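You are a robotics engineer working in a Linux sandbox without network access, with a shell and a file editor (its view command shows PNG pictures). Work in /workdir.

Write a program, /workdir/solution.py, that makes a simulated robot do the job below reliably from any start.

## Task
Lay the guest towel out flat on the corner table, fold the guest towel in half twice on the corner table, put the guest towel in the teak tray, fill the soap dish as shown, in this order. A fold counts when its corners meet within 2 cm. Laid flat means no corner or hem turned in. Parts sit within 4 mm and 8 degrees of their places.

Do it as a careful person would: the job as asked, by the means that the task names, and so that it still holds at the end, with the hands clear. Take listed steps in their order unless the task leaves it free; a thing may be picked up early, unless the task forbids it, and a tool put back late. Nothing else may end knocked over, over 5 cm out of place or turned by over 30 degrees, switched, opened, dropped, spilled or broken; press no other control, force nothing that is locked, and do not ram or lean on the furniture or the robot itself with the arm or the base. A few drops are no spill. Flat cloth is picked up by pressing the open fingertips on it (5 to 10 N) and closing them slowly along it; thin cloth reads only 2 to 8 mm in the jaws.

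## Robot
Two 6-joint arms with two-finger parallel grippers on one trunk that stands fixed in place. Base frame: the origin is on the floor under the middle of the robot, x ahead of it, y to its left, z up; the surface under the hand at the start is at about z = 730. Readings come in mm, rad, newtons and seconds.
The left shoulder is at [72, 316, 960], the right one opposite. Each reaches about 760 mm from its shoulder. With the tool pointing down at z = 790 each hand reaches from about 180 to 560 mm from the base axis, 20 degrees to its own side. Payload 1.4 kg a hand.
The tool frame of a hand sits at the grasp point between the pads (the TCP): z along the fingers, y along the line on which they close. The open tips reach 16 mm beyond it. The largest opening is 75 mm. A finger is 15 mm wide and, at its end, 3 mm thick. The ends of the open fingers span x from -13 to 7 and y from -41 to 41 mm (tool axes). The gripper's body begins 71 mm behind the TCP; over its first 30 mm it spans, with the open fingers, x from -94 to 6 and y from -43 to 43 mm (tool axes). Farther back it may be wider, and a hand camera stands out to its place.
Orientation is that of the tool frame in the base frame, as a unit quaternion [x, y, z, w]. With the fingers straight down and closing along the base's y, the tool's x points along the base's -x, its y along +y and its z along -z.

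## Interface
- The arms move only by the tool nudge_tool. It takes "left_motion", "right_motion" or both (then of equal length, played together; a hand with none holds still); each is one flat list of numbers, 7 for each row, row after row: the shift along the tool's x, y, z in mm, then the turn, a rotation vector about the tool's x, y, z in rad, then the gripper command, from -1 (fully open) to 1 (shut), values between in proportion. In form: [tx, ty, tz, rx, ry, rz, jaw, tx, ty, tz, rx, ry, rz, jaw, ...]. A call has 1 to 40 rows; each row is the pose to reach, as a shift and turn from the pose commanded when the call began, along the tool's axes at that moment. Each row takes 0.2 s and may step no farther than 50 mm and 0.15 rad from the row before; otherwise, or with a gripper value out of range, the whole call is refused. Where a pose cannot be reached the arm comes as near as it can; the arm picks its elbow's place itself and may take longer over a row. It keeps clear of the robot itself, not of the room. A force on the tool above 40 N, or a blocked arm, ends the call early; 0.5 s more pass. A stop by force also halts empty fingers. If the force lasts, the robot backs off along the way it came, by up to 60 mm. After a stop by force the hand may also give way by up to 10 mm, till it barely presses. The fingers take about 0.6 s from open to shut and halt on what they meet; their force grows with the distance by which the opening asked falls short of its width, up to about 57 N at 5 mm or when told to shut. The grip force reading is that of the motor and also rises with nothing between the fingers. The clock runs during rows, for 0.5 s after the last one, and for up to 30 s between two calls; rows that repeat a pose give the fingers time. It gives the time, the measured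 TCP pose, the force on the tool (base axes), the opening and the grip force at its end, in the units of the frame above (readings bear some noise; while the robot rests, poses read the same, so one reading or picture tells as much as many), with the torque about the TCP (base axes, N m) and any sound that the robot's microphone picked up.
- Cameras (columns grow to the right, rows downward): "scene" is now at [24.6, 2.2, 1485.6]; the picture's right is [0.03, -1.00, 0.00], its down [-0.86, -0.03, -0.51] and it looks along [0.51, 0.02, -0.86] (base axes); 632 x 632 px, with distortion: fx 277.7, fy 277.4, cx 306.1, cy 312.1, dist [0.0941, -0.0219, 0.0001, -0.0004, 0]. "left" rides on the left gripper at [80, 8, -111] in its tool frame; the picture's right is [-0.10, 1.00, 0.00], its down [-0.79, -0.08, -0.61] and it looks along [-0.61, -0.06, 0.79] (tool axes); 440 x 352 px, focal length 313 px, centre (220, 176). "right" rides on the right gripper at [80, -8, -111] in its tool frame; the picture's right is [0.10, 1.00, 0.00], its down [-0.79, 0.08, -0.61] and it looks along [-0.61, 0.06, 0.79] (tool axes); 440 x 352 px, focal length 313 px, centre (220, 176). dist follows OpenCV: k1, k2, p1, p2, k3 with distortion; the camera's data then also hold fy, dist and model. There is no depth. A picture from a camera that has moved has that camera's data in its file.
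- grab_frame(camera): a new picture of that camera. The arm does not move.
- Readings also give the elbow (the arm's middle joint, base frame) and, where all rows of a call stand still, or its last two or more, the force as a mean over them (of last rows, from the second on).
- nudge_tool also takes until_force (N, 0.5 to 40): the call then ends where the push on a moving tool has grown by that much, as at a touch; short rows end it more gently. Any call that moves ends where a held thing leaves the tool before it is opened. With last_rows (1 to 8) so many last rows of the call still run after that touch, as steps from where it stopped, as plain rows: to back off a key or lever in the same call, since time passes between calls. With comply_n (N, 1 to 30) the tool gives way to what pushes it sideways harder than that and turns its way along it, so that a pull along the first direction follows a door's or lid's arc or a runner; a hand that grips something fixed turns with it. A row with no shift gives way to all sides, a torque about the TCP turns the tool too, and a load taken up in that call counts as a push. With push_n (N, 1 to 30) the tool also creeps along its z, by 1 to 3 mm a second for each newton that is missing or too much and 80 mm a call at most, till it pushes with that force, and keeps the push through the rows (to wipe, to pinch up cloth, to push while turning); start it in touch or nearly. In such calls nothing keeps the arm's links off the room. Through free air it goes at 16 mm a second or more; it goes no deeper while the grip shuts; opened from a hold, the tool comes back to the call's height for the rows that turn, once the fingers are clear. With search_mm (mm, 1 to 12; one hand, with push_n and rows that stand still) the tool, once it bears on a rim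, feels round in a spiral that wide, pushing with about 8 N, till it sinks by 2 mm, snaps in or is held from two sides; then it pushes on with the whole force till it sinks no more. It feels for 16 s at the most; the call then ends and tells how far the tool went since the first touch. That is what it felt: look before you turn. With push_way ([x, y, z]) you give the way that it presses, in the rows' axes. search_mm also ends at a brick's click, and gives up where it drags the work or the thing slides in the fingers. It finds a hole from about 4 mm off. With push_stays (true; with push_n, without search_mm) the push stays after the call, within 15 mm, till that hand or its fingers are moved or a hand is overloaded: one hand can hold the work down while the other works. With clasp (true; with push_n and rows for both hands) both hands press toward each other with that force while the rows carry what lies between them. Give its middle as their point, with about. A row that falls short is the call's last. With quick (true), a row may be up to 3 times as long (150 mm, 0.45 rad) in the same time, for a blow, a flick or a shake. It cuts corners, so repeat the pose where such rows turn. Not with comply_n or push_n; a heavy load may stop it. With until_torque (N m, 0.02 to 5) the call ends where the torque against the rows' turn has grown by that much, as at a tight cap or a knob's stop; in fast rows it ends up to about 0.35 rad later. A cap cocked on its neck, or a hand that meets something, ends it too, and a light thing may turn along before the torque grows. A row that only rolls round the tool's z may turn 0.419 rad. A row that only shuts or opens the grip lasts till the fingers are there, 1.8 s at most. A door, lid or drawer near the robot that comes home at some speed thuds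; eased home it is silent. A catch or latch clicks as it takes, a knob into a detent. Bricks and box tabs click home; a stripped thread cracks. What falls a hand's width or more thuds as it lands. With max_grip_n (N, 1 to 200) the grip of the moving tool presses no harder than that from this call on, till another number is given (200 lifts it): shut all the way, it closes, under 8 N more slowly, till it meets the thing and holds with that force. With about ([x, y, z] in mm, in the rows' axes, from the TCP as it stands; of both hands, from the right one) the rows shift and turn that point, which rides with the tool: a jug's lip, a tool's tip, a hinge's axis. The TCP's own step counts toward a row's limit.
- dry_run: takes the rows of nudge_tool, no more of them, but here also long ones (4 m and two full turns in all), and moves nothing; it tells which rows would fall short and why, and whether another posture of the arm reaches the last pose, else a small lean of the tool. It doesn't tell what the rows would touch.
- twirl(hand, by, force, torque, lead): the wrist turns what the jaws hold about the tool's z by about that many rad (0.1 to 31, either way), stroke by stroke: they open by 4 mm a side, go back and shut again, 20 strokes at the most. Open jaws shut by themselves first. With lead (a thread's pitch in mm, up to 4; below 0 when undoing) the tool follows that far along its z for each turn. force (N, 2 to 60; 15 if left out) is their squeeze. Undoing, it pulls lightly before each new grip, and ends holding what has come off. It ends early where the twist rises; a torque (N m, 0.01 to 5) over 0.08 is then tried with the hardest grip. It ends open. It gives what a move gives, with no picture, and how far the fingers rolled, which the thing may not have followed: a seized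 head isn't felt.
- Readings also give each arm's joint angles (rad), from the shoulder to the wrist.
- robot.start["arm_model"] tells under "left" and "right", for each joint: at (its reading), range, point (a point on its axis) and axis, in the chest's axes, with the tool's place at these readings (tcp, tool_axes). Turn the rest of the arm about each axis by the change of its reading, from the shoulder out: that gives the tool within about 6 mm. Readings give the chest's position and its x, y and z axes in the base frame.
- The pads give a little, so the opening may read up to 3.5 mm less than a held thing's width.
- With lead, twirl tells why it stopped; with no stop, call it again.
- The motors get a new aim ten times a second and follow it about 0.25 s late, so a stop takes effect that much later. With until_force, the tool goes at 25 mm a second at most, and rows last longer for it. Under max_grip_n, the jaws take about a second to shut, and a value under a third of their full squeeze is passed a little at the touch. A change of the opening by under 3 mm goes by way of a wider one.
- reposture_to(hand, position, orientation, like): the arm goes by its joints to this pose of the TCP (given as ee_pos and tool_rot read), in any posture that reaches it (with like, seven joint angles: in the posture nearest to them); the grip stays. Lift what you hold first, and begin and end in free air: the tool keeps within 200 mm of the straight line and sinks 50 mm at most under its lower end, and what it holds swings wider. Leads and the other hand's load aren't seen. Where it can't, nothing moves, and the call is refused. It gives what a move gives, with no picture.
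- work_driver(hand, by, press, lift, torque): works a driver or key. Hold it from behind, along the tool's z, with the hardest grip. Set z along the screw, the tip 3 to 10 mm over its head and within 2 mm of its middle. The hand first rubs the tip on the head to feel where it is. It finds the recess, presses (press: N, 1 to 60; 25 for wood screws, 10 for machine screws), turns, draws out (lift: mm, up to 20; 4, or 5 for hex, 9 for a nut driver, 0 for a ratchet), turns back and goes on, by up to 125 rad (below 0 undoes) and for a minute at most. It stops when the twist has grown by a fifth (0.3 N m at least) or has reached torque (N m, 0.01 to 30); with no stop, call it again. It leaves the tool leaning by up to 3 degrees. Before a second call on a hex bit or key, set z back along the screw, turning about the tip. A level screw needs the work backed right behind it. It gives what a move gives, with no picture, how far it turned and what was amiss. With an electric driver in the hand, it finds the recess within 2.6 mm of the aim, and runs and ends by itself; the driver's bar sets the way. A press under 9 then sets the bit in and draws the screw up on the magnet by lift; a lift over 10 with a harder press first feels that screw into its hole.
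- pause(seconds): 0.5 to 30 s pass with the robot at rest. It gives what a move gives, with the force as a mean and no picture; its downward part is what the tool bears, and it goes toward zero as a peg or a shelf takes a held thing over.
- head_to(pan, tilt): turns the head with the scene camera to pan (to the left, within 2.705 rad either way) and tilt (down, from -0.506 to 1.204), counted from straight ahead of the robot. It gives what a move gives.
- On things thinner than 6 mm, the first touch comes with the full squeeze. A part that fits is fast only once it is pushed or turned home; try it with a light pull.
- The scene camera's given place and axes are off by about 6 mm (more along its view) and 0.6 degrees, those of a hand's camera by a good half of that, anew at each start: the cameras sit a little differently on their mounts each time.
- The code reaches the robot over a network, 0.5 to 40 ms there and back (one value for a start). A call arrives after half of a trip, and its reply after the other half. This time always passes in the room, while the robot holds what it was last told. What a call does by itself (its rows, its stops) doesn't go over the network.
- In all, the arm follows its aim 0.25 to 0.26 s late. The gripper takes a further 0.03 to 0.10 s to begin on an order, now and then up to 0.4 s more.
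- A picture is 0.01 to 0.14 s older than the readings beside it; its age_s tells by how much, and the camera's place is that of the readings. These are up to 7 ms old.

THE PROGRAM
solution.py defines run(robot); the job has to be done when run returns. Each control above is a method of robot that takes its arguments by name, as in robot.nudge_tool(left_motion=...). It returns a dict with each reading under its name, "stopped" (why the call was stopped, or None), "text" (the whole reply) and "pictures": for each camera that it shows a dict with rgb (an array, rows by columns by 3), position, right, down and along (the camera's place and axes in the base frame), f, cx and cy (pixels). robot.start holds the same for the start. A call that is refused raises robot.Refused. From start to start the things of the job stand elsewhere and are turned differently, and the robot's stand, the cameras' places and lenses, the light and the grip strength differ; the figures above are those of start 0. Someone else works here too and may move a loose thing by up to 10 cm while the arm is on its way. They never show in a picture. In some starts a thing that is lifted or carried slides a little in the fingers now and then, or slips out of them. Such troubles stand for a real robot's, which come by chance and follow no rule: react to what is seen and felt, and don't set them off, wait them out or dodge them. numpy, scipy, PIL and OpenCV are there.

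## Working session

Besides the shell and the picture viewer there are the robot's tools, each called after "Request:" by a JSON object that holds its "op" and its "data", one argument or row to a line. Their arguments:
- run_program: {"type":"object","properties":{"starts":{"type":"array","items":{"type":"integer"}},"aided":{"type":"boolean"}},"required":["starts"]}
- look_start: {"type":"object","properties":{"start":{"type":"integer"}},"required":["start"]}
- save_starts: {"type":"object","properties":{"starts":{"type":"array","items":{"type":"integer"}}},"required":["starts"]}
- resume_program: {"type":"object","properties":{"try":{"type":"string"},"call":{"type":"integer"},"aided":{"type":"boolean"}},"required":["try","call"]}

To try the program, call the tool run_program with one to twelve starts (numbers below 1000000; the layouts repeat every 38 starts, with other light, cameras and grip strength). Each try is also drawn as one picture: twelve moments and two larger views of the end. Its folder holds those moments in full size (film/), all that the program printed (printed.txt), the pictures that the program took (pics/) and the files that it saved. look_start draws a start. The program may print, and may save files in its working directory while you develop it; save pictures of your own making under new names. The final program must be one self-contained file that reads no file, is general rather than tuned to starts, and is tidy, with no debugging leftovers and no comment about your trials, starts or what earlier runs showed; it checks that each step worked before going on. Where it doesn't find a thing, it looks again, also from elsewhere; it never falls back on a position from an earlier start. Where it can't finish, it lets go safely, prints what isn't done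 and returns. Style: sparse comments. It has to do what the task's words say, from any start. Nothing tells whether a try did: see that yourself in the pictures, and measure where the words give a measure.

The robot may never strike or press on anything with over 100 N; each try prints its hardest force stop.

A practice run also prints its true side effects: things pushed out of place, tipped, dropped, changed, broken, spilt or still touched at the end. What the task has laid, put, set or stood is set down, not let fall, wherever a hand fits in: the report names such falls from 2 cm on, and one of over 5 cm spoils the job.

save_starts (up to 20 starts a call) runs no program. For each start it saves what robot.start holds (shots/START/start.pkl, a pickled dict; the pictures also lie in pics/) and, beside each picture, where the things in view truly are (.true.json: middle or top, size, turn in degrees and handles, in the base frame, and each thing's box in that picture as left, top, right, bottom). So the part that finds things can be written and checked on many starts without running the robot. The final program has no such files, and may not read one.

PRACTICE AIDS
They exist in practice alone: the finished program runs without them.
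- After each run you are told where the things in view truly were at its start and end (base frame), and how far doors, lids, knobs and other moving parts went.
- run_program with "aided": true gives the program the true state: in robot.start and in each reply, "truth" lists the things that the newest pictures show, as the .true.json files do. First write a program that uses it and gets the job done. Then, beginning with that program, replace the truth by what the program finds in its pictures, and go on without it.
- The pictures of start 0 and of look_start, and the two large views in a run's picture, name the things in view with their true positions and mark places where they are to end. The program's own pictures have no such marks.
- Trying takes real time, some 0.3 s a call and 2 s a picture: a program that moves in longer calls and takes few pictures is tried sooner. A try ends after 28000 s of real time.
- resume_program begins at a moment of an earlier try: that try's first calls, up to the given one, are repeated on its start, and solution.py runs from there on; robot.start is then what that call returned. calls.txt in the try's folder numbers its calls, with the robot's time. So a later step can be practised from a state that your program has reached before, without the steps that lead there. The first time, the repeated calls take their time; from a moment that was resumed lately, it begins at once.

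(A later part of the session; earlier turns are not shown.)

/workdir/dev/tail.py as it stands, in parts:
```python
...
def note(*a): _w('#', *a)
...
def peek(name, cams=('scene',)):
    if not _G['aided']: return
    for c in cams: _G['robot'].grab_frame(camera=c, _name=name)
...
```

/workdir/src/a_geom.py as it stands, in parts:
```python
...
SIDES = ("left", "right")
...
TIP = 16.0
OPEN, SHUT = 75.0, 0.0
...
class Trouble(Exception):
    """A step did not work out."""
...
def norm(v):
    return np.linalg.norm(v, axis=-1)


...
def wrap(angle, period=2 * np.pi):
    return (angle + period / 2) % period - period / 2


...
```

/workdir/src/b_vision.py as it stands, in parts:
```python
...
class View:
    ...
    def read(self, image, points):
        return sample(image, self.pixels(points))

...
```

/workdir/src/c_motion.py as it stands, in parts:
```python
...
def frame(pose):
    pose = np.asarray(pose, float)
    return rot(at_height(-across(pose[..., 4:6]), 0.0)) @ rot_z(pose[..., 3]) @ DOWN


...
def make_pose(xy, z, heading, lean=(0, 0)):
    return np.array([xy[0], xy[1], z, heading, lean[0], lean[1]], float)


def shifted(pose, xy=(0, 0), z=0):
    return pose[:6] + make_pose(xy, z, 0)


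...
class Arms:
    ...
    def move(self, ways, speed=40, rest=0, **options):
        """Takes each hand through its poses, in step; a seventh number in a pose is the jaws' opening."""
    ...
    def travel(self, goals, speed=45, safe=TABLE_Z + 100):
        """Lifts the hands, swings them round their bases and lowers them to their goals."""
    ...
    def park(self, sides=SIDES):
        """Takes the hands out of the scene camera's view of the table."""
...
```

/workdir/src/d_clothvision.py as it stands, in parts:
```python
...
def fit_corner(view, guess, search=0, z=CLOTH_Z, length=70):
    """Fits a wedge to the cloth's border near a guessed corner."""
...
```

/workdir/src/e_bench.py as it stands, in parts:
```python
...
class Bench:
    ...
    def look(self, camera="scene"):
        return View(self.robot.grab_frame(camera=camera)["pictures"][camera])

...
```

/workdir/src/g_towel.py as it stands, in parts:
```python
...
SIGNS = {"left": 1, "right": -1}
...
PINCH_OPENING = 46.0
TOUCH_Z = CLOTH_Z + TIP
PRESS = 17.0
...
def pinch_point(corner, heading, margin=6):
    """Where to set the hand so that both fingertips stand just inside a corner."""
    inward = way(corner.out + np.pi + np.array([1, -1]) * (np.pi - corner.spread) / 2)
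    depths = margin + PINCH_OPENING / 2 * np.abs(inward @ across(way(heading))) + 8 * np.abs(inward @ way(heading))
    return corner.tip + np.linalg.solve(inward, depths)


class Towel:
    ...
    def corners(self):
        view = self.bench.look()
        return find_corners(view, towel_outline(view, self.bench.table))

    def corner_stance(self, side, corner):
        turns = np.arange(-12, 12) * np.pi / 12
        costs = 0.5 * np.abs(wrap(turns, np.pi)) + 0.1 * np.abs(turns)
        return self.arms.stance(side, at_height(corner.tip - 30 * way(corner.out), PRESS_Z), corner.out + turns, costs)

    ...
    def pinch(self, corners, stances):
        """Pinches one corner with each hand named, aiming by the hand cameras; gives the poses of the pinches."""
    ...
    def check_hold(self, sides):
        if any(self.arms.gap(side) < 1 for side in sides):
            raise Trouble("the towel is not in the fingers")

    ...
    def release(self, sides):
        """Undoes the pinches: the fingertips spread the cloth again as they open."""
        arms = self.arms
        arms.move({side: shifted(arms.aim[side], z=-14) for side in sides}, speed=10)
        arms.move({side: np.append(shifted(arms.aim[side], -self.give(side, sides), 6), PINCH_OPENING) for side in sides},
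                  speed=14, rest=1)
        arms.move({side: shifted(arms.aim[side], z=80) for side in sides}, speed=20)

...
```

```bash
cd /workdir; cat src/e_bench.py src/g_towel.py; cat dev/tail.py dev/load.py dev/sh.py; cat dev/x1.py dev/x5.py
```

```text
# ---------------------------------------------------------------- the workplace

CLEARANCE = 32.0


class Bench:
    """The robot together with what it has seen of the table."""

    def __init__(self, robot):
        self.robot, self.arms = robot, Arms(robot)
        self.table = self.card = None
        self.things, self.stacked = {}, []

    def look(self, camera="scene"):
        return View(self.robot.grab_frame(camera=camera)["pictures"][camera])

    def survey(self):
        self.arms.park()
        view = self.look()
        self.table = find_table(view)
        self.card = self.table and find_card(view, self.table)
        if not self.card:
            raise Trouble("the table is not in sight")
        table, card, (depth, length) = self.table, self.card, TABLE_SIZE
        walls = [Rect(table.world((depth / 2 + 200, 0)), table.yaw, (400, 3000)),
                 Rect(table.world((0, -length / 2 - 200)), table.yaw, (3000, 400))]
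        self.arms.obstacles += [(wall, 0, 2500) for wall in walls] + [(walls[1].grown(200), 1380, 2500)]
        for up in np.linspace(0, CARD_HEIGHT, 5, endpoint=False):
            slab = Rect(card.world((up * CARD_SLOPE + 60, 0)), card.yaw, (120, CARD_WIDTH + 20))
            self.arms.obstacles.append((slab, TABLE_Z, TABLE_Z + up + CARD_HEIGHT / 5))
        self.arms.swing["right"] = np.clip((table.corners()[:, 1].min() + 560) / 350, -1.1, 0)
        self.refresh()

    def refresh(self, sides=SIDES):
        self.arms.park(sides)
        view = self.look()
        self.things = find_things(view, self.table, self.card, self.stacked)
        return view


def choose_site(bench):
    """The patch of table for the flat towel that is easiest to reach and to clear."""
    table, things = bench.table, bench.things

    def cost(site):
        corners = site.corners()
        behind_plate = np.maximum(corners[:, 0] - PLATE_FRONT - 55, np.abs(corners[:, 1]) - PLATE_SIDE - 130)
        margins = [-table.distance(corners).max() - 22, behind_plate.min(), site.gap(bench.card) - 25,
                   site.gap(things["dish"]) - CLEARANCE]
        reaches = np.array([norm(corners[0] - BASES["left"]), norm(corners[1] - BASES["right"])])
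        gaps = np.array([site.gap(rect) for rect in things.values()])
        return (-0.5 * np.minimum(margins, 0).sum() + (np.maximum(reaches - 500, 0) ** 2).sum() / 8000
                + (gaps < CLEARANCE).sum() + ramp(gaps, 80, CLEARANCE).sum() + reaches.sum() / 1000)

    spots = table.world(product(np.arange(-125, -50, 5), np.arange(-40, 101, 5)))
    return min((Rect(spot, table.yaw, (TOWEL_WIDTH, TOWEL_LENGTH)) for spot in spots), key=cost)


def tray_berth(bench, site):
    """The place nearest to the tray's own that leaves the site free."""
    table, tray = bench.table, bench.things["tray"]
    skew = wrap(table.yaw - tray.yaw, np.pi)
    for share in (0, 0.5, 1):
        for shift in np.arange(0, 400, 5):
            berth = Rect(tray.centre - shift * table.axes[1], tray.yaw + share * skew, tray.size)
            if table.local(berth.corners())[:, 1].min() < 25 - TABLE_SIZE[1] / 2:
                break
            if site.gap(berth) > CLEARANCE + 45:
                return berth
    return berth


def slide_tray(bench, goal):
    """Slides the tray by its left rim."""
    arms = bench.arms
    for _ in range(4):
        tray = bench.things["tray"]
        yaw, turn = bench.table.yaw + wrap(tray.yaw - bench.table.yaw, np.pi), wrap(goal.yaw - tray.yaw, np.pi)
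        note('tray off', tray.centre - goal.centre, np.degrees(turn))  #D
        if norm(goal.centre - tray.centre) < 22 and abs(turn) < 0.1:
            return
        track = [Rect(place, place[2], tray.size) for place in np.linspace([*tray.centre, yaw], [*goal.centre, yaw + turn], 3)]
        rims = [rect.world((0, tray.size[1] / 2 - 3)) for rect in track]
        grasp, cost = arms.stance("right", at_height(rims[0], TABLE_Z + SIZES["tray"][2]), yaw + np.array([0, np.pi]), cant=0.25)
        if np.isinf(cost):
            break
        arms.travel({"right": np.append(shifted(grasp, z=35), 55)})
        arms.move({"right": grasp}, speed=15, rest=1)
        arms.grip(["right"], SHUT, speed=14)
        if arms.gap("right") > 1:
            arms.move({"right": [make_pose(rim, grasp[2] + 2, grasp[3] + rect.yaw - yaw, grasp[4:])
                                 for rim, rect in zip(rims[1:], track[1:])]}, speed=12, rest=1)
        arms.grip(["right"], 40)
        bench.refresh()
    raise Trouble("the tray did not slide to its place")


# ---------------------------------------------------------------- handling the towel

SIGNS = {"left": 1, "right": -1}
OTHER = {"left": "right", "right": "left"}
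PINCH_OPENING = 46.0
TOUCH_Z = CLOTH_Z + TIP
PRESS = 17.0
PRESS_Z = TOUCH_Z - PRESS


def pinch_point(corner, heading, margin=6):
    """Where to set the hand so that both fingertips stand just inside a corner."""
    inward = way(corner.out + np.pi + np.array([1, -1]) * (np.pi - corner.spread) / 2)
    depths = margin + PINCH_OPENING / 2 * np.abs(inward @ across(way(heading))) + 8 * np.abs(inward @ way(heading))
    return corner.tip + np.linalg.solve(inward, depths)


class Towel:
    """Lays the towel out on the site, a Rect whose first axis points away from the robot."""

    def __init__(self, bench, site):
        self.bench, self.arms, self.site = bench, bench.arms, site
        self.turns = {}

    def corners(self):
        view = self.bench.look()
        return find_corners(view, towel_outline(view, self.bench.table))

    def corner_stance(self, side, corner):
        turns = np.arange(-12, 12) * np.pi / 12
        costs = 0.5 * np.abs(wrap(turns, np.pi)) + 0.1 * np.abs(turns)
        return self.arms.stance(side, at_height(corner.tip - 30 * way(corner.out), PRESS_Z), corner.out + turns, costs)

    def quad(self):
        """The corners of the towel's outline by name, as in ("near", "left")."""
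        view = self.bench.look()
        outline = towel_outline(view, self.bench.table)
        corners = towel_quad(view, outline)
        first = np.argmax([np.cos(corner.out - self.site.yaw - np.pi / 4) for corner in corners])
        names = (("far", "left"), ("near", "left"), ("near", "right"), ("far", "right"))
        return dict(zip(names, corners[first:] + corners[:first])), outline

    def pinch(self, corners, stances):
        """Pinches one corner with each hand named, aiming by the hand cameras; gives the poses of the pinches."""
        arms = self.arms

        def above(side, corner, z):
            stance = stances[side]
            spot = pinch_point(corner, stance[3]) - frame(stance)[:2] @ [-3, 0, TIP]
            return np.append(make_pose(spot, z, stance[3], stance[4:6]), PINCH_OPENING)

        arms.travel({side: above(side, corner, TOUCH_Z + 25) for side, corner in corners.items()})
        ways, poses = {}, {}
        for side, corner in corners.items():
            seen = fit_corner(self.bench.look(side), corner, 27)
            note('pinch', side, corner.tip, 'seen', seen.tip - corner.tip, 'fit %.2f' % seen.fit, np.degrees([seen.out, seen.spread, *stances[side][3:]]))  #D
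            if seen.fit < 0.15:
                raise Trouble("the towel's corner is not where it was")
            lag = arms.aim[side][:2] - arms.pose(side)[:2]
            poses[side] = above(side, seen, TOUCH_Z)[:6]
            ways[side] = [shifted(poses[side], lag, z) for z in (22, 12, -PRESS)]
            outward = self.site.yaw + SIGNS[side] * np.pi / 2
            self.turns[side] = outward + wrap(seen.out - outward) - stances[side][3]
        arms.move(ways, speed=15, rest=1)
        peek('press', list(corners))  #D
        arms.move({side: np.append(shifted(arms.aim[side], self.give(side, corners), 6), SHUT) for side in corners},
                  speed=14, rest=1)
        arms.move({side: shifted(arms.aim[side], z=45) for side in corners}, speed=20)
        self.check_hold(corners)
        return poses

    def give(self, side, sides):
        """How far a hand yields to the other while their pinches shorten the edge between them."""
        return -SIGNS[side] * self.site.axes[1] * 0.33 * PINCH_OPENING * (len(sides) - 1)

    def check_hold(self, sides):
        if any(self.arms.gap(side) < 1 for side in sides):
            raise Trouble("the towel is not in the fingers")

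    def holding(self, side, local, z, out):
        """The pose over a place on the site in which the held corner points out (counted towards its own side)."""
        xy = self.site.world(local)
        ahead = bearing(side, xy)
        heading = self.site.yaw + SIGNS[side] * out - self.turns[side]
        return make_pose(xy, z, np.clip(heading, ahead - 1.8, ahead + 1.8))

    def carry(self, stops, span, out, middle=0, **options):
        """Moves both hands abreast through (depth on the site, height) stops."""
        self.arms.move({side: [self.holding(side, (depth, middle + SIGNS[side] * span / 2), z, out) for depth, z in stops]
                        for side in SIDES}, **{"speed": 25, **options})
        self.check_hold(SIDES)

    def stretch(self, depth, z, out, start, limit):
        """Parts the hands until the cloth holds them back; gives the span that it allows."""
        for span in np.arange(start, limit + 1, 30):
            self.carry([(depth, z)], span, out)
            reached = norm(self.arms.pose("left")[:3] - self.arms.pose("right")[:3])
            note('stretch', span, reached)  #D
            if span - reached > 18:
                break
        return reached - 0.5 * (span - reached)

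    def release(self, sides):
        """Undoes the pinches: the fingertips spread the cloth again as they open."""
        arms = self.arms
        arms.move({side: shifted(arms.aim[side], z=-14) for side in sides}, speed=10)
        arms.move({side: np.append(shifted(arms.aim[side], -self.give(side, sides), 6), PINCH_OPENING) for side in sides},
                  speed=14, rest=1)
        arms.move({side: shifted(arms.aim[side], z=80) for side in sides}, speed=20)

    def draw_tail(self, side):
        """Lets the towel hang from one hand, then trails it so that its lowest corner lies free."""
        sign = SIGNS[side]
        top = self.site.world((-40, -sign * 100))
        ahead = bearing(side, top)
        start = self.arms.aim[side]
        hanging = make_pose(top, 1330, ahead, 1.5 * way(ahead))
        rising = make_pose((start[:2] + top) / 2, 1080, (start[3] + ahead) / 2, 0.6 * way(ahead))
        self.arms.move({side: [rising, hanging]}, speed=30, rest=3)
        self.check_hold([side])
        peek('hang')  #D
        self.arms.move({side: [shifted(hanging, z=-70), self.holding(side, (-40, sign * 270), 930, np.pi / 2)]}, speed=25)
        self.check_hold([side])

    def spread(self):
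        """Works from any heap to a hold on both ends of a long edge; gives the hands' span."""
        arms, near = self.arms, -TOWEL_WIDTH / 2
        arms.park()
        options = [(self.corner_stance(side, corner), side, corner) for corner in self.corners()[:4] for side in SIDES]
        (stance, _), first, corner = min(options, key=lambda o: 0.05 * o[0][1] - o[2].quality
                                         - 0.03 * SIGNS[o[1]] * np.sin(o[2].out - self.site.yaw))
        self.pinch({first: corner}, {first: stance})
        self.draw_tail(first)
        second = OTHER[first]
        tail = max(self.corners(), key=lambda c: SIGNS[second] * self.site.local(c.tip)[1] + 60 * c.quality)
        self.pinch({second: tail}, {second: self.corner_stance(second, tail)[0]})
        span = self.stretch(near + 180, 1040, np.pi / 2, 460, 580) - 10
        peek('diag')  #D
        self.carry([(near + 190, 1010), (near + 150, 920), (near + 20, 790)], span, np.pi / 2)
        arms.move({second: self.holding(second, (near + 15, SIGNS[second] * 220), TOUCH_Z + 12, np.pi / 2)})
        self.release([second])
        arms.park([second])
        expected = self.site.world((near + 220, SIGNS[second] * 130))
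        peak = min(self.corners(), key=lambda c: norm(c.tip - expected) - 100 * c.quality)
        self.pinch({second: peak}, {second: self.corner_stance(second, peak)[0]})
        return self.stretch(near + 60, 1070, np.pi / 4, 400, 490)

    def lay(self, span):
        near = -TOWEL_WIDTH / 2
        self.carry([(near - 10, 1060)], span - 15, np.pi / 4, rest=2)
        peek('edge')  #D
        self.carry([(near - 10, 1020), (near + 50, 940), (-near - 60, 790)], span - 10, np.pi / 4)
        self.carry([(-near - 28, TOUCH_Z + 2)], span, np.pi / 4, speed=15)
        peek('laid')  #D
        self.release(SIDES)
        self.arms.park()
        peek('flat')  #D

    def fold_lengthwise(self):
        """Lifts the near edge, trails the other half out under it and lays the corners on each other."""
        arms, near, out = self.arms, -TOWEL_WIDTH / 2, 3 * np.pi / 4
        quad, _ = self.quad()
        corners = {side: quad["near", side] for side in SIDES}
        poses = self.pinch(corners, {side: self.corner_stance(side, corners[side])[0] for side in SIDES})
        span = norm(arms.pose("left")[:2] - arms.pose("right")[:2]) - 5
        self.carry([(near + 50, 850), (near + 70, 1000), (near + 10, 1050)], span, out, rest=3)
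        peek('a')  #D
        self.carry([(near + 15, 1015), (near + 120, 975), (near + 215, 920), (near + 190, 870)], span, out, speed=20)
        view = self.bench.look()
        found = find_corners(view, towel_outline(view, self.bench.table))
        ways = {}
        for side in SIDES:
            heading = self.site.yaw + SIGNS[side] * out
            lower = max(found, key=lambda corner: corner.tip @ way(heading))
            note('lower', side, lower.tip, lower.fit, np.degrees([lower.out, lower.spread]))  #D
            goal = shifted(poses[side], lower.tip - corners[side].tip + self.give(side, SIDES))
            ways[side] = [shifted(goal, back * self.site.axes[0], up) for back, up in ((70, 105), (25, 60), (0, 14))]
        arms.move(ways, speed=15, rest=1)
        peek('d', ('scene', 'left', 'right'))  #D
        self.release(SIDES)
        arms.park()




# ================================================================ development only
import pickle as _pk, time as _tm, traceback as _tb
np.set_printoptions(precision=1, suppress=True, linewidth=200)
_G = {'truth': {}, 'n': 0, 'calls': 0, 't': 0}
def _w(*a):
    with open('log.txt', 'a') as f: print(*[round(float(x), 2) if isinstance(x, (float, np.floating)) else x for x in a], file=f)
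def note(*a): _w('#', *a)
def tw():
    t = _G['truth'].get('guest towel')
    return t and np.array(t['own_corners'])
def peek(name, cams=('scene',)):
    if not _G['aided']: return
    for c in cams: _G['robot'].grab_frame(camera=c, _name=name)
def keep(name, **state):
    for v in state.values(): pass
    _w('@ keep', name, 'call', _G['calls'])
    _pk.dump((_G['calls'], _freeze(state)), open('keep_%s.pkl' % name, 'wb'))
def _freeze(o):
    if isinstance(o, _Proxy): return ('__robot',)
    if isinstance(o, dict): return {k: _freeze(v) for k, v in o.items()}
    if isinstance(o, (list, tuple)): return type(o)(_freeze(v) for v in o)
    if hasattr(o, '__dict__') and type(o).__name__ in globals(): return ('__obj', type(o).__name__, id(o), _freeze(o.__dict__))
    return o
def _thaw(o, seen):
    if isinstance(o, tuple) and len(o) and isinstance(o[0], str) and o[0] == '__robot': return _G['robot']
    if isinstance(o, tuple) and len(o) and isinstance(o[0], str) and o[0] == '__obj':
        if o[2] not in seen:
            seen[o[2]] = object.__new__(globals()[o[1]]); seen[o[2]].__dict__.update(_thaw(o[3], seen))
        return seen[o[2]]
    if isinstance(o, dict): return {k: _thaw(v, seen) for k, v in o.items()}
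    if isinstance(o, (list, tuple)): return type(o)(_thaw(v, seen) for v in o)
    return o
def restore():
    _G['calls'], s = _pk.loads(KEPT); return _thaw(s, {})
class _Proxy:
    def __init__(s, r): s._r = r; s.start = r.start; s.Refused = r.Refused; s._see(r.start)
    def _see(s, r): _G['truth'].update({t['name']: t for t in r.get('truth') or []})
    def __getattr__(s, name):
        def call(_name='', **kw):
            t0 = _tm.time(); r = getattr(s._r, name)(**kw); s._see(r); _G['calls'] += 1
            if name == 'grab_frame':
                _G['n'] += 1; c = kw['camera']; fn = 'p%03d_%s%s' % (_G['n'], c[0], _name and '_' + _name)
                p = dict(r['pictures'][c]); p['rgb'] = cv2.imencode('.png', p['rgb'])[1]
                _pk.dump((p, r.get('truth'), _G.get('last')), open(fn + '.pkl', 'wb'))
                t = [t for t in r.get('truth') or [] if t['name'] == 'guest towel']
                _w('%d pic' % _G['calls'], fn, *([str(np.array(t[0]['own_corners']).astype(int).tolist()).replace(' ', ''), t[0]['lies_open'], t[0]['top_z']] if t and c == 'scene' else []))
            else:
                _G['last'] = {k: v for k, v in r.items() if k not in ('pictures', 'text', 'truth')}; _G['t'] = r['time_s']
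                o = ['%d t%.0f' % (_G['calls'], r['time_s']), '' if name == 'nudge_tool' else name]
                for h in SIDES:
                    if h + '_motion' in kw or kw.get('hand') == h:
                        p = pose_of(h, r[h + '_ee_pos'], Rotation.from_quat(r[h + '_tool_rot']).as_matrix())
                        o += [h[0], 'n%d' % (len(kw.get(h + '_motion', [])) // 7), p[:3], np.degrees(p[3:]).round().astype(int), 'F', np.round(r[h + '_ft_force']).astype(int), 'g', r[h + '_finger_gap']]
                odd = [l for l in r['text'].split('\n') if not l.startswith(('time_s', 'left_', 'right_', 'chest', 'head', 'left joints allow', 'right joints allow', 'hardest', 'stops so'))]
                _w(*o, *(['!!', r['stopped'], odd] if odd or r['stopped'] else []))
            return r
        return call
_main = globals().get('experiment') or run
def run(robot):
    _G['aided'] = 'truth' in robot.start; _G['robot'] = _Proxy(robot); t0 = _tm.time()
    try: _main(_G['robot'])
    except Exception:
        _w(_tb.format_exc()); print(_tb.format_exc()[-400:])
    print('calls', _G['calls'], 'sim', _G['t'], 'real', int(_tm.time() - t0))
import glob, pickle, time, sys
for _f in sorted(glob.glob('/workdir/src/[a-z]_*.py')): exec(compile(open(_f).read(),_f,'exec'))
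from mont import mont
from lay import things as true_things
np.set_printoptions(precision=1,suppress=True,linewidth=170)
NAMES={'tray':'teak tray','dish':'soap dish','lid':'dish lid','drainer':'soap drainer','bar':'soap bar'}
def poly(im,uv,c=(0,0,255),closed=True): cv2.polylines(im,[np.round(np.asarray(uv)*16).astype(np.int32)],closed,c,1,cv2.LINE_AA,4)
def label(im,t): cv2.putText(im,str(t),(3,14),0,0.5,(0,0,255),1); return im
def bgr(a): return np.ascontiguousarray(np.clip(a,0,255)[...,::-1].astype(np.uint8))
def save(ims,c): cv2.imwrite('/workdir/v/s.png',mont(ims,c))
def pic(path):
    p,t,l=pickle.load(open(path,'rb')); p['rgb']=cv2.imdecode(p['rgb'],-1); return p,{x['name']:x for x in t or []},l
def pics(run,pat): return sorted(glob.glob('/workdir/runs/%s/p*%s*.pkl'%(run if '_' in run else run+'_*',pat)))
def topim(p,c=None,size=(760,520),step=2,z=733):
    v=View(p)
    if c is None:
        g=Grid(Rect((480,-100),0,(700,1400)),5); m=v.chart(v.colours['teal'],g,z)>.5; c=g.points[m].mean(0) if m.any() else (450,0)
    g=Grid(Rect(c,-np.pi/2,size),step); return bgr(v.chart(np.float32(p['rgb']),g,z))[::-1].copy()
# sh.py cols run:pattern[:mode] ...   mode: t(top) T(top fine) r(raw) h(raw half) c(scene crop)
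exec(open('/workdir/dev/load.py').read())
ims=[]
for a in sys.argv[2:]:
    run,pat,mode=(a.split(':')+['t'])[:3]
    for f in sorted(set(f for q in pat.split(',') for f in pics(run,q))):
        p=pic(f)[0]; m=mode if 'dist' in p or mode in 'rh' else 'r'
        im={'t':lambda:topim(p),'T':lambda:topim(p,size=(600,400),step=1.4),'s':lambda:topim(p,size=(760,520),step=3),'r':lambda:bgr(p['rgb']),'h':lambda:cv2.resize(bgr(p['rgb']),None,fx=.6,fy=.6,interpolation=cv2.INTER_AREA),'c':lambda:bgr(p['rgb'][130:430,120:500])}[m]()
        ims.append(label(im,f.split('start')[1][:-4]))
save(ims,int(sys.argv[1]))
def experiment(robot):
    b=Bench(robot); b.survey(); site=choose_site(b); home=b.things['tray']
    note('site',site.centre,b.table.local(site.centre),{n:int(site.gap(r)) for n,r in b.things.items()})
    if site.gap(home)<CLEARANCE: slide_tray(b,tray_berth(b,site))
    w=Towel(b,site); span=w.spread(); keep('edge',w=w,span=span,home=home); w.lay(span); keep('flat',w=w,home=home)
def experiment(robot):
    S=restore(); w=S['w']; a=w.arms; b=w.bench
    w.fold_lengthwise(); peek('e'); keep('half',w=w)
    Q,o=w.quad(); c=np.mean([q.tip for q in Q.values()],0); h=angle_of(Q['near','left'].tip-Q['near','right'].tip)-np.pi/2
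    s='right'; P=make_pose(c+[5,12],TOUCH_Z+6,h)
    a.travel({s:np.append(shifted(P,z=25),70)}); a.move({s:shifted(P,z=-20)},speed=15,rest=1); peek('f',[s])
    a.move({s:np.append(shifted(P,z=-14),0)},speed=14,rest=1); peek('g',[s])
    a.move({s:shifted(P,z=100)},speed=20); peek('h',[s,'scene'])
    a.move({s:shifted(P,z=290)},speed=20,rest=2); peek('i',[s,'scene'])
```

```bash
cd /workdir; cat dev/build.sh; cat runs/016_start2/log.txt; ls runs/016_start2; cat runs/015_start2/log.txt; cat dev/x4.py; python3 dev/sh.py 3 016_start2:p00:r
```

```text
#!/bin/bash
# build.sh [experiment.py|-] [kept.pkl]
cd /workdir
{ cat src/[a-z]_*.py; [ -n "$1" ] && [ "$1" != - ] && cat dev/$1; [ -n "$2" ] && python3 -c "print('KEPT=%r'%open('$2','rb').read())"; cat dev/tail.py; } > solution.py
python3 -m py_compile solution.py && echo built
57 pic p001_s [[279,49,733],[238,-446,741],[519,-467,736],[557,9,733]] 0.95 742.0
58 t128  l n24 [295.7  18.7 777.6] [-55   1   0] F [0 1 2] g 45.5 r n24 [ 260.5 -427.7  774.1] [-135    0    0] F [0 0 3] g 46.2
59 pic p002_l
# pinch left [272.9  47.9] seen [ -1.  -14.8] fit 0.73 [123.   89.4 -54.8   0.   -0. ]
60 pic p003_r
# pinch right [ 230.7 -456.1] seen [ 5.8 10. ] fit 0.71 [-134.8   90.  -134.8   -0.    -0. ]
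61 t130  l n6 [290.9   2.  748.4] [-55   0   0] F [-2  2  7] g 45.5 r n6 [ 266.9 -416.4  747.9] [-135    1    1] F [-5 -1 26] g 46.2
62 pic p004_l_press
63 pic p005_r_press
64 t132  l n5 [288.2  -8.3 748.5] [-55  -1   1] F [-4  5  6] g 3.9 r n5 [ 274.5 -403.7  747.7] [-135    2    1] F [-4 -2 16] g 3.7
65 t133  l n3 [287.7  -7.6 758.7] [-55  -1   1] F [0 1 0] g 3.9 r n3 [ 267.8 -397.4  762. ] [-135    1    1] F [1 0 0] g 0.0 !! stopped in row 3 (right hand): the held thing left the tool; the commanded pose is now the measured one ['stopped in row 3 (right hand): the held thing left the tool; the commanded pose is now the measured one']
Traceback (most recent call last):
  File "solution.py", line 952, in run
    try: _main(_G['robot'])
         ~~~~~^^^^^^^^^^^^^
  File "solution.py", line 882, in experiment
    w.fold_lengthwise(); peek('e'); keep('half',w=w)
    ~~~~~~~~~~~~~~~~~^^
  File "solution.py", line 860, in fold_lengthwise
    poses = self.pinch(corners, {side: self.corner_stance(side, corners[side])[0] for side in SIDES})
  File "solution.py", line 765, in pinch
    self.check_hold(corners)
    ~~~~~~~~~~~~~~~^^^^^^^^^
  File "solution.py", line 774, in check_hold
    raise Trouble("the towel is not in the fingers")
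<run_path>.Trouble: the towel is not in the fingers

calls.txt
film
film.png
log.txt
p001_s.pkl
p002_l.pkl
p003_r.pkl
p004_l_press.pkl
p005_r_press.pkl
pics
printed.txt
solution.py
57 pic p001_s [[279,49,733],[238,-446,741],[519,-467,736],[557,9,733]] 0.95 742.0
58 t127  l n21 [292.1  17.  776.8] [-46   0   0] F [0 1 1] g 45.5 r n21 [ 256.3 -432.9  773.8] [46  0  0] F [ 0 -1  2] g 46.2
59 pic p002_l
# pinch left [272.9  47.9] seen [ -2.5 -14.2] fit 0.76 [123.7  88.3 -45.8   0.   -0. ]
60 pic p003_r
# pinch right [ 230.7 -456.1] seen [ 5. 15.] fit 0.47 [-135.5   94.6   45.8    0.     0. ]
61 t129  l n6 [288.3   0.6 748.5] [-46   0   0] F [-3  5  8] g 45.5 r n6 [ 261.4 -417.3  748.2] [46  0  0] F [-1  3 23] g 46.2
62 pic p004_l_press
63 pic p005_r_press
64 t131  l n5 [288.2  -9.9 749.6] [-46   0  -2] F [ 0 -1  5] g 4.6 r n5 [ 258.3 -415.1  748.5] [46 -1  0] F [-2  4 13] g 4.6
65 t132  l n2 [286.6  -7.3 770.1] [-46   0  -2] F [ 0 -2 -2] g 4.4 r n2 [ 257.  -410.2  771.1] [46 -1  1] F [ 0  1 -3] g 3.9
# span 403.99
66 t136  l n17 [ 282.8  -28.5 1046.4] [-38   9 -11] F [ 1 -1 -1] g 4.4 r n17 [ 264.9 -392.8 1046.6] [44  5 -5] F [ 0  0 -2] g 3.9
67 pic p006_s_a [[266,12,1027],[234,-417,1037],[268,-447,784],[295,20,796]] 0.21 1044.0
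68 t139  l n15 [437.  -35.5 866. ] [-37   8  -6] F [-9  6 -1] g 4.4 r n15 [ 424.6 -402.   864.3] [44  0  0] F [-5  0 -1] g 3.9
69 pic p007_s_b [[413,5,851],[394,-425,851],[292,-450,733],[348,38,733]] 0.58 863.0
70 pic p008_l_b
71 pic p009_r_b
72 t142  l n10 [341.3 -28.9 783.3] [-38   0   0] F [ 6 -7 -2] g 4.4 r n10 [ 327.  -397.8  784.8] [44  0  0] F [1 0 0] g 3.9
73 pic p010_s_c [[323,13,778],[297,-418,771],[292,-450,733],[348,38,733]] 0.52 779.0
74 pic p011_l_c
75 pic p012_r_c
76 t144  l n5 [365.  -16.1 760.4] [-38   1  -2] F [-1 -2  1] g 4.4 r n5 [ 321.5 -423.   755.2] [44  0  2] F [ 3  2 -1] g 3.9
77 pic p013_s_d [[345,23,753],[294,-443,747],[291,-450,733],[349,39,733]] 0.52 757.0
78 pic p014_l_d
79 pic p015_r_d
80 t160  l n4 [364.5  -6.9 759.4] [-37   0  -1] F [-3  2  0] g 46.5 r n4 [ 321.2 -427.7  756.9] [44  0  0] F [ 2  0 -1] g 46.0
81 t162  l n4 [365.5  -3.3 835.6] [-37   0   0] F [ 0 -1 -1] g 46.5 r n4 [ 319.8 -428.1  837.6] [44  0  1] F [ 0  0 -1] g 46.0
82 pic p016_l_e
83 pic p017_r_e
84 t166  l n20 [ 335.2  487.6 1211. ] [34 71 49] F [2 0 4] g 46.5 r n20 [ 339.5 -476.3 1207. ] [-32  72 -46] F [ 0  1 -1] g 46.0
85 pic p018_s_e [[345,30,759],[293,-448,746],[289,-450,733],[349,39,733]] 0.52 759.0
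@ keep half call 85
def quad(w):
    v=w.bench.look(); Q=towel_quad(v,towel_outline(v,w.bench.table)); c=np.mean([q.tip for q in Q],0)
    return {('far' if (q.tip-c)@w.site.axes[0]>0 else 'near','left' if (q.tip-c)@w.site.axes[1]>0 else 'right'):q for q in Q}
def experiment(robot):
    S=restore(); w=S['w']; a=w.arms; b=w.bench
    Q=quad(w); H={'left':-0.8,'right':0.8}
    st={s:a.stance(s,at_height(pinch_point(Q['near',s],H[s]),PRESS_Z),H[s])[0] for s in SIDES}
    w.pinch({s:Q['near',s] for s in SIDES},st)
    span=norm(a.pose('left')[:2]-a.pose('right')[:2]); note('span',span)
    o=3*np.pi/4
    w.carry([(-100,850),(-80,1000),(-110,1050)],span-35,o,rest=3); peek('a')
    w.carry([(-110,1020),(-70,960),(10,880),(50,865)],span-35,o,speed=20); peek('b',('scene','left','right'))
    w.carry([(20,850),(-50,785)],span-35,o,speed=15); peek('c',('scene','left','right'))
    K=tw(); W={}
    for s,(i,j) in (('left',(0,3)),('right',(1,2))):
        W[s]=shifted(a.aim[s],(K[j]-K[i])[:2]); W[s][2]=TOUCH_Z+6
    a.move(W,speed=12,rest=1); peek('d',('scene','left','right'))
    w.release(SIDES); peek('e',('left','right')); a.park(); peek('e'); keep('half',w=w)Traceback (most recent call last):
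  File "/workdir/dev/sh.py", line 10, in <module>
    save(ims,int(sys.argv[1]))
    ~~~~^^^^^^^^^^^^^^^^^^^^^^
  File "<string>", line 10, in save
  File "/workdir/dev/mont.py", line 3, in mont
    h=max(i.shape[0] for i in ims); w=max(i.shape[1] for i in ims)
ValueError: max() iterable argument is empty
```

View /workdir/v/s.png

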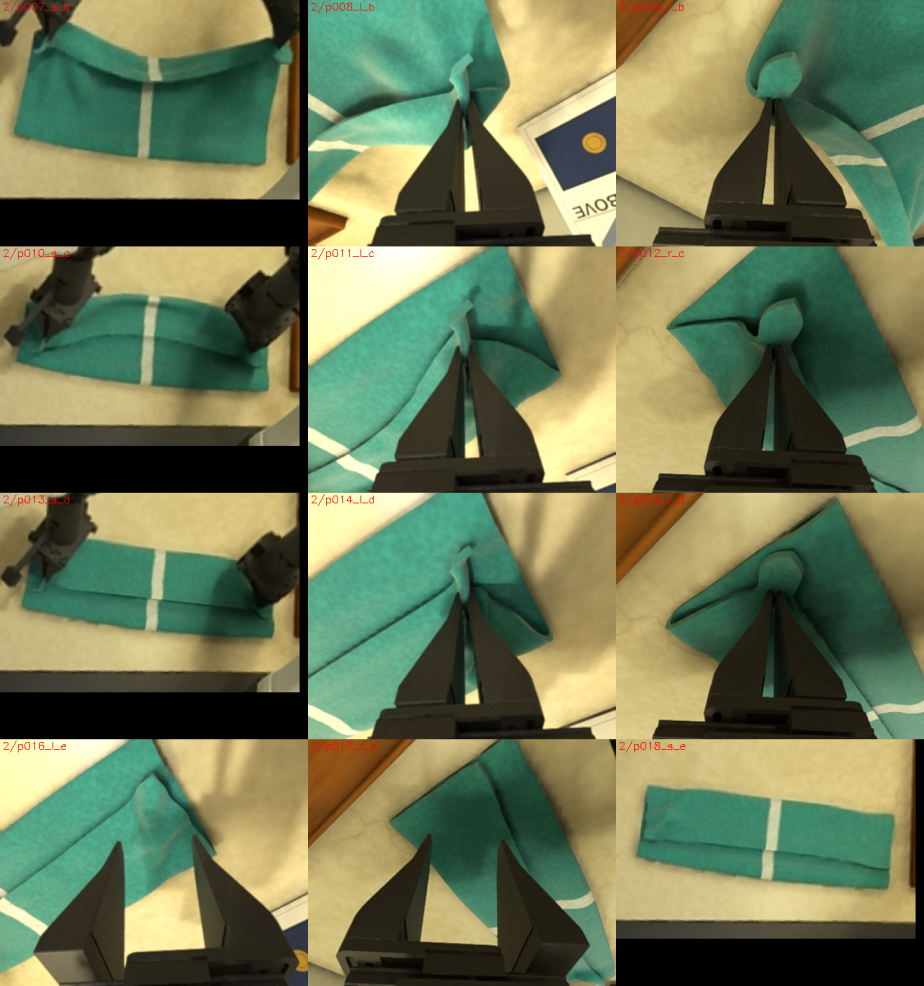

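View /workdir/start0/pics/000_scene.png

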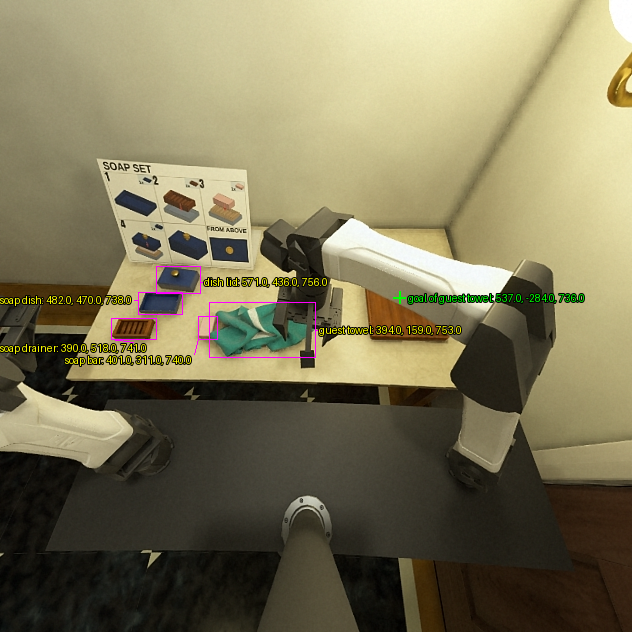

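```bash
cd /workdir; python3 dev/sh.py 4 016_start2:002,003,004,005:r 015_start2:002,003,004,005:r
```

```text
(no output)
```

View /workdir/v/s.png

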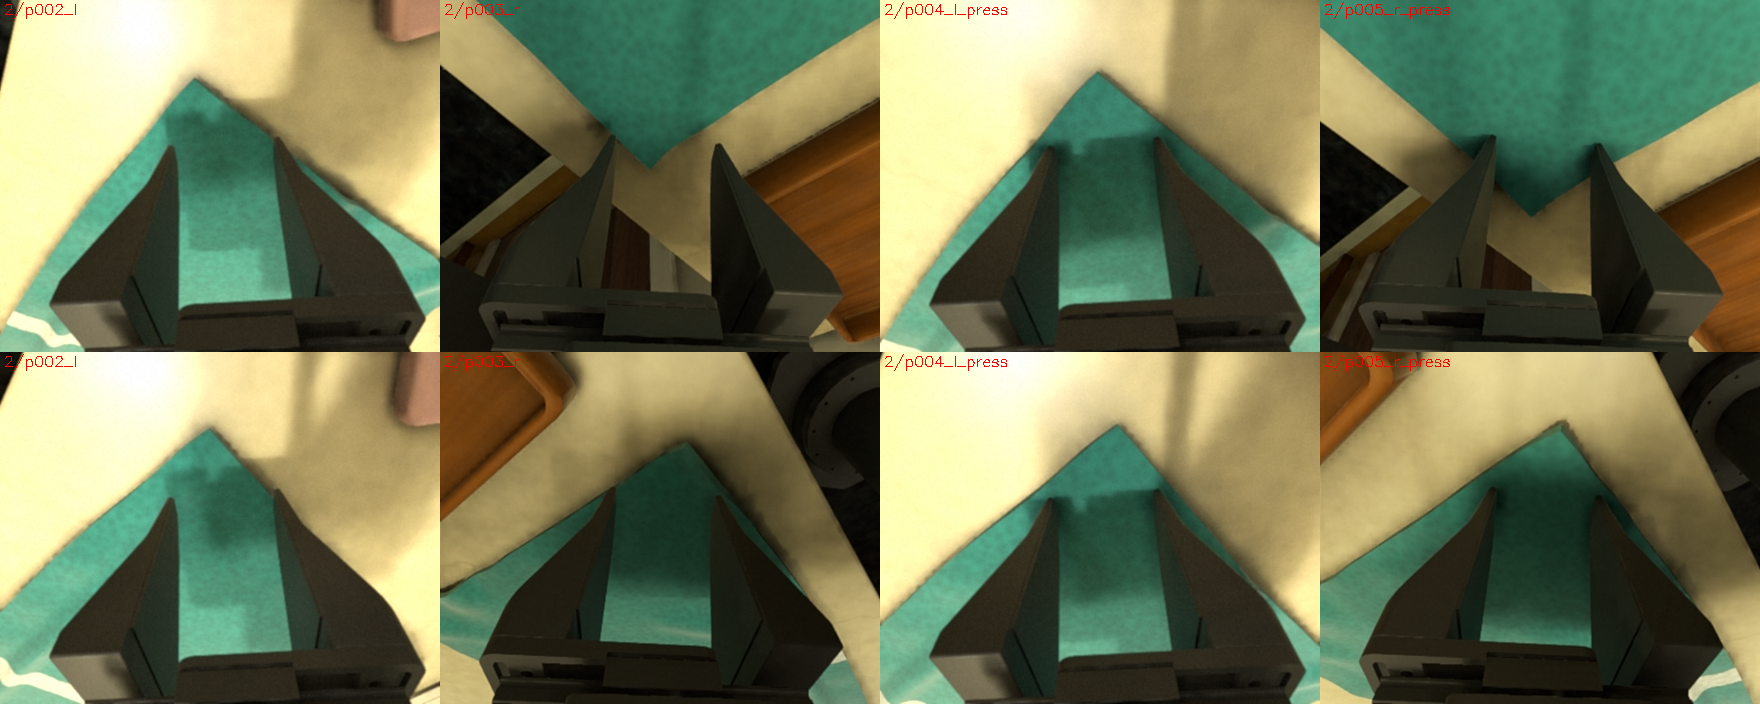

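```bash
cd /workdir; python3 - <<'E'
import re
s=open('src/g_towel.py').read()
a=s.index('    def pinch(self'); b=s.index('    def check_hold')
s=s[:a]+'''    def pinch(self, side, corner):
        """Pinches a corner, aiming by the hand camera; gives the pose of the pinch."""
        arms = self.arms
        stance, _ = self.corner_stance(side, corner)

        def above(corner, z):
            spot = pinch_point(corner, stance[3]) - frame(stance)[:2] @ [-3, 0, TIP]
            return make_pose(spot, z, stance[3], stance[4:6])

        arms.travel({side: np.append(above(corner, TOUCH_Z + 25), PINCH_OPENING)})
        seen = fit_corner(self.bench.look(side), corner, 27)
        note('pinch', side, corner.tip, 'seen', seen.tip - corner.tip, 'fit %.2f' % seen.fit, np.degrees([seen.out, seen.spread, *stance[3:]]))  #D
        if seen.fit < 0.15:
            raise Trouble("the towel's corner is not where it was")
        lag = arms.aim[side][:2] - arms.pose(side)[:2]
        pose = above(seen, TOUCH_Z)
        outward = self.site.yaw + SIGNS[side] * np.pi / 2
        self.turns[side] = outward + wrap(seen.out - outward) - stance[3]
        arms.move({side: [shifted(pose, lag, z) for z in (22, 12, -PRESS)]}, speed=15, rest=1)
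        peek('press', [side])  #D
        arms.move({side: np.append(shifted(arms.aim[side], z=6), SHUT)}, speed=14, rest=1)
        arms.move({side: shifted(arms.aim[side], z=40)}, speed=20)
        self.check_hold([side])
        return pose

    def give(self, side, sides):
        """How far a hand yields to the other while their pinches shorten the edge between them."""
        return -SIGNS[side] * self.site.axes[1] * 0.33 * PINCH_OPENING * (len(sides) - 1)

'''+s[b:]
s=s.replace("0.5 * np.abs(wrap(turns, np.pi)) + 0.1 * np.abs(turns)","0.5 * np.abs(wrap(turns, np.pi)) + 0.05 * (np.pi - np.abs(turns))")
s=s.replace("""        poses = self.pinch(corners, {side: self.corner_stance(side, corners[side])[0] for side in SIDES})
        span = norm(arms.pose("left")[:2] - arms.pose("right")[:2]) - 5
""","""        poses = {}
        for side in SIDES:
            poses[side] = self.pinch(side, corners[side])
            arms.move({side: shifted(arms.aim[side], 2 * self.give(side, SIDES))})
        span = norm(poses["left"][:2] - poses["right"][:2]) - 35
""")
s=s.replace("self.pinch({first: corner}, {first: stance})","self.pinch(first, corner)").replace("self.pinch({second: tail}, {second: self.corner_stance(second, tail)[0]})","self.pinch(second, tail)").replace("self.pinch({second: peak}, {second: self.corner_stance(second, peak)[0]})","self.pinch(second, peak)")
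s=s.replace("PINCH_OPENING = 46.0","PINCH_OPENING = 52.0")
s=s.replace("""        self.release(SIDES)
        arms.park()
""","""        self.release(SIDES)
        peek('e', SIDES)  #D
        arms.park()
""")
open('src/g_towel.py','w').write(s)
E
dev/build.sh x5.py runs/012_start2/keep_flat.pkl
```

```text
built
```

Request:
{"op": "resume_program", "data": {
  "try": "012_start2",
  "call": 56,
  "aided": true
}}

```text
start 2: the program ran to its end; ended at 178 s after 42 calls; force stops 0; side effects: guest towel is still touched; picture: runs/017_start2/film.png
truly, at the start (base frame, mm): guest towel middle [342.0, -125.0, 753.0], its own corners [[376.0, -24.0, 733.0], [297.0, -169.0, 733.0], [317.0, -290.0, 733.0], [432.0, -25.0, 733.0]], 24% lying open; corner table top [495.0, -170.0, 730.0], turned -90.0 degrees; vanity tray top [424.0, -401.0, 736.0], turned -89.0 degrees; soap drainer middle [317.0, 299.0, 741.0], turned 66.0 degrees; soap bar middle [333.0, 147.0, 740.0], turned -42.0 degrees; dish lid middle [533.0, 249.0, 756.0], turned 95.0 degrees; soap dish middle [432.0, 220.0, 738.0], turned -90.0 degrees; teak tray middle [424.0, -401.0, 744.0], turned -89.0 degrees
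truly, at the end (base frame, mm): guest towel middle [425.0, -210.0, 919.0], its own corners [[436.0, -177.0, 795.0], [361.0, -225.0, 826.0], [386.0, -192.0, 780.0], [367.0, -180.0, 768.0]], 9% lying open; corner table top [495.0, -170.0, 730.0], turned -90.0 degrees; soap drainer middle [317.0, 299.0, 741.0], turned 66.0 degrees; soap bar middle [333.0, 147.0, 740.0], turned -42.0 degrees; dish lid middle [533.0, 249.0, 756.0], turned 95.0 degrees
calls 98 sim 177.6 real 286
```

```bash
cd /workdir; cat runs/017_start2/log.txt; python3 dev/sh.py 4 017_start2:s_a,007,s_d,s_e:s 017_start2:l_d,r_d,l_e,r_e,r_f,r_g,r_h,r_i:h 017_start2:s_h,s_i:c
```

```text
57 pic p001_s [[279,49,733],[238,-446,741],[519,-467,736],[557,9,733]] 0.95 742.0
58 t128  l n24 [296.   14.2 774.5] [-55   0   0] F [0 1 1] g 51.5
59 pic p002_l
# pinch left [272.9  47.9] seen [ -2.5 -14. ] fit 0.74 [124.1  88.9 -54.8   0.   -0. ]
60 t130  l n5 [293.3   1.3 748.5] [-55   0   0] F [0 1 8] g 51.5
61 pic p003_l_press
62 t131  l n5 [292.    0.1 748.7] [-55   0  -1] F [-1  0  7] g 5.1
63 t132  l n2 [289.4   3.6 774.7] [-55  -1   0] F [ 0 -1 -2] g 4.1
64 t133  l n1 [290.7 -32.4 777.3] [-55   0  -1] F [-2  5  2] g 4.1
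65 t138  r n21 [ 258.4 -429.   774.6] [45  0  0] F [ 0 -1  2] g 51.3
66 pic p004_r
# pinch right [ 230.7 -456.1] seen [-10.   32.8] fit 0.49 [-140.2   93.4   45.2    0.     0. ]
67 t140  r n6 [ 252.1 -401.6  748.3] [45  0  0] F [-1  5 26] g 51.3
68 pic p005_r_press
69 t141  r n5 [ 248.8 -402.5  747.8] [45 -1 -1] F [-2  4 17] g 3.9
70 t142  r n2 [ 248.8 -401.   777.9] [45  0  0] F [ 1  0 -1] g 3.7
71 t143  r n1 [ 252.1 -369.6  779.5] [45 -3  0] F [-3  1  1] g 3.7
72 t147  l n18 [ 250.4  -24.1 1048.9] [-47   8 -11] F [ 1 -1  0] g 4.1 r n18 [ 236.1 -391.3 1047.8] [48  8 -5] F [1 0 0] g 3.7
73 pic p006_s_a [[232,17,1023],[203,-412,1039],[240,-434,784],[292,26,808]] 0.25 1048.0
74 t151  l n17 [429.5 -30.6 869.4] [-47   6  -9] F [-9  6 -2] g 4.1 r n17 [ 415.7 -401.9  868.2] [48  0  0] F [3 0 0] g 3.7
75 pic p007_s [[405,11,846],[383,-419,860],[303,-439,733],[420,18,733]] 0.48 867.0
# lower left [417.5  15. ] 0.57 [90.9 92.9]
# lower right [ 298.  -448.3] 0.69 [-137.9   93. ]
76 t156  l n16 [440.8 -52.2 770.7] [-54   7  -6] F [ 2 -3  1] g 4.1 r n16 [ 327.  -376.9  765. ] [46  1  0] F [1 0 0] g 3.7
77 pic p008_s_d [[422,-1,751],[295,-391,756],[303,-439,733],[419,18,733]] 0.51 775.0
78 pic p009_l_d
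79 pic p010_r_d
80 t157  l n2 [440.7 -53.1 764.5] [-54   7  -7] F [ 2 -2  5] g 4.1 r n2 [ 324.7 -377.7  754.2] [45  1  0] F [-1  1  4] g 3.7
81 t158  l n5 [437.9 -43.6 762.7] [-55   7  -8] F [ 2 -3  2] g 52.0 r n5 [ 322.1 -390.7  754.6] [45  1  0] F [0 2 0] g 52.4
82 t160  l n4 [433.  -30.9 833.5] [-55   5  -6] F [ 2 -2 -2] g 52.2 r n4 [ 316.3 -390.3  832. ] [45  0  0] F [ 0  0 -1] g 52.4
83 pic p011_l_e
84 pic p012_r_e
85 t164  l n20 [ 332.7  485.7 1209.9] [34 71 49] F [2 1 3] g 52.2 r n20 [ 339.7 -476.1 1205.5] [-32  72 -45] F [ 0  2 -1] g 52.4
86 pic p013_s_e [[432,9,764],[281,-392,741],[286,-432,733],[429,28,733]] 0.51 778.0
@ keep half call 86
87 pic p014_s [[432,9,764],[281,-392,741],[286,-432,733],[429,28,733]] 0.51 778.0
88 t170  r n18 [ 420.  -207.7  779.4] [-16   0   0] F [0 0 1] g 70.4
89 t171  r n4 [ 420.8 -206.8  751.1] [-16   0   0] F [-3 -1 10] g 70.4
90 pic p015_r_f
91 t173  r n6 [ 422.  -206.8  751.6] [-16   0   0] F [1 1 3] g 7.8
92 pic p016_r_g
93 t174  r n6 [ 418.4 -203.9  850.3] [-16   0   0] F [-1 -1 -1] g 7.6
94 pic p017_r_h
95 pic p018_s_h [[429,-64,765],[303,-320,743],[306,-361,733],[414,-11,733]] 0.38 861.0
96 t178  r n12 [ 415.3 -207.3 1039.1] [-16  11   0] F [ 0 -1 -2] g 7.6
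97 pic p019_r_i
98 pic p020_s_i [[436,-177,795],[361,-226,826],[386,-192,780],[367,-180,768]] 0.09 1055.0
```

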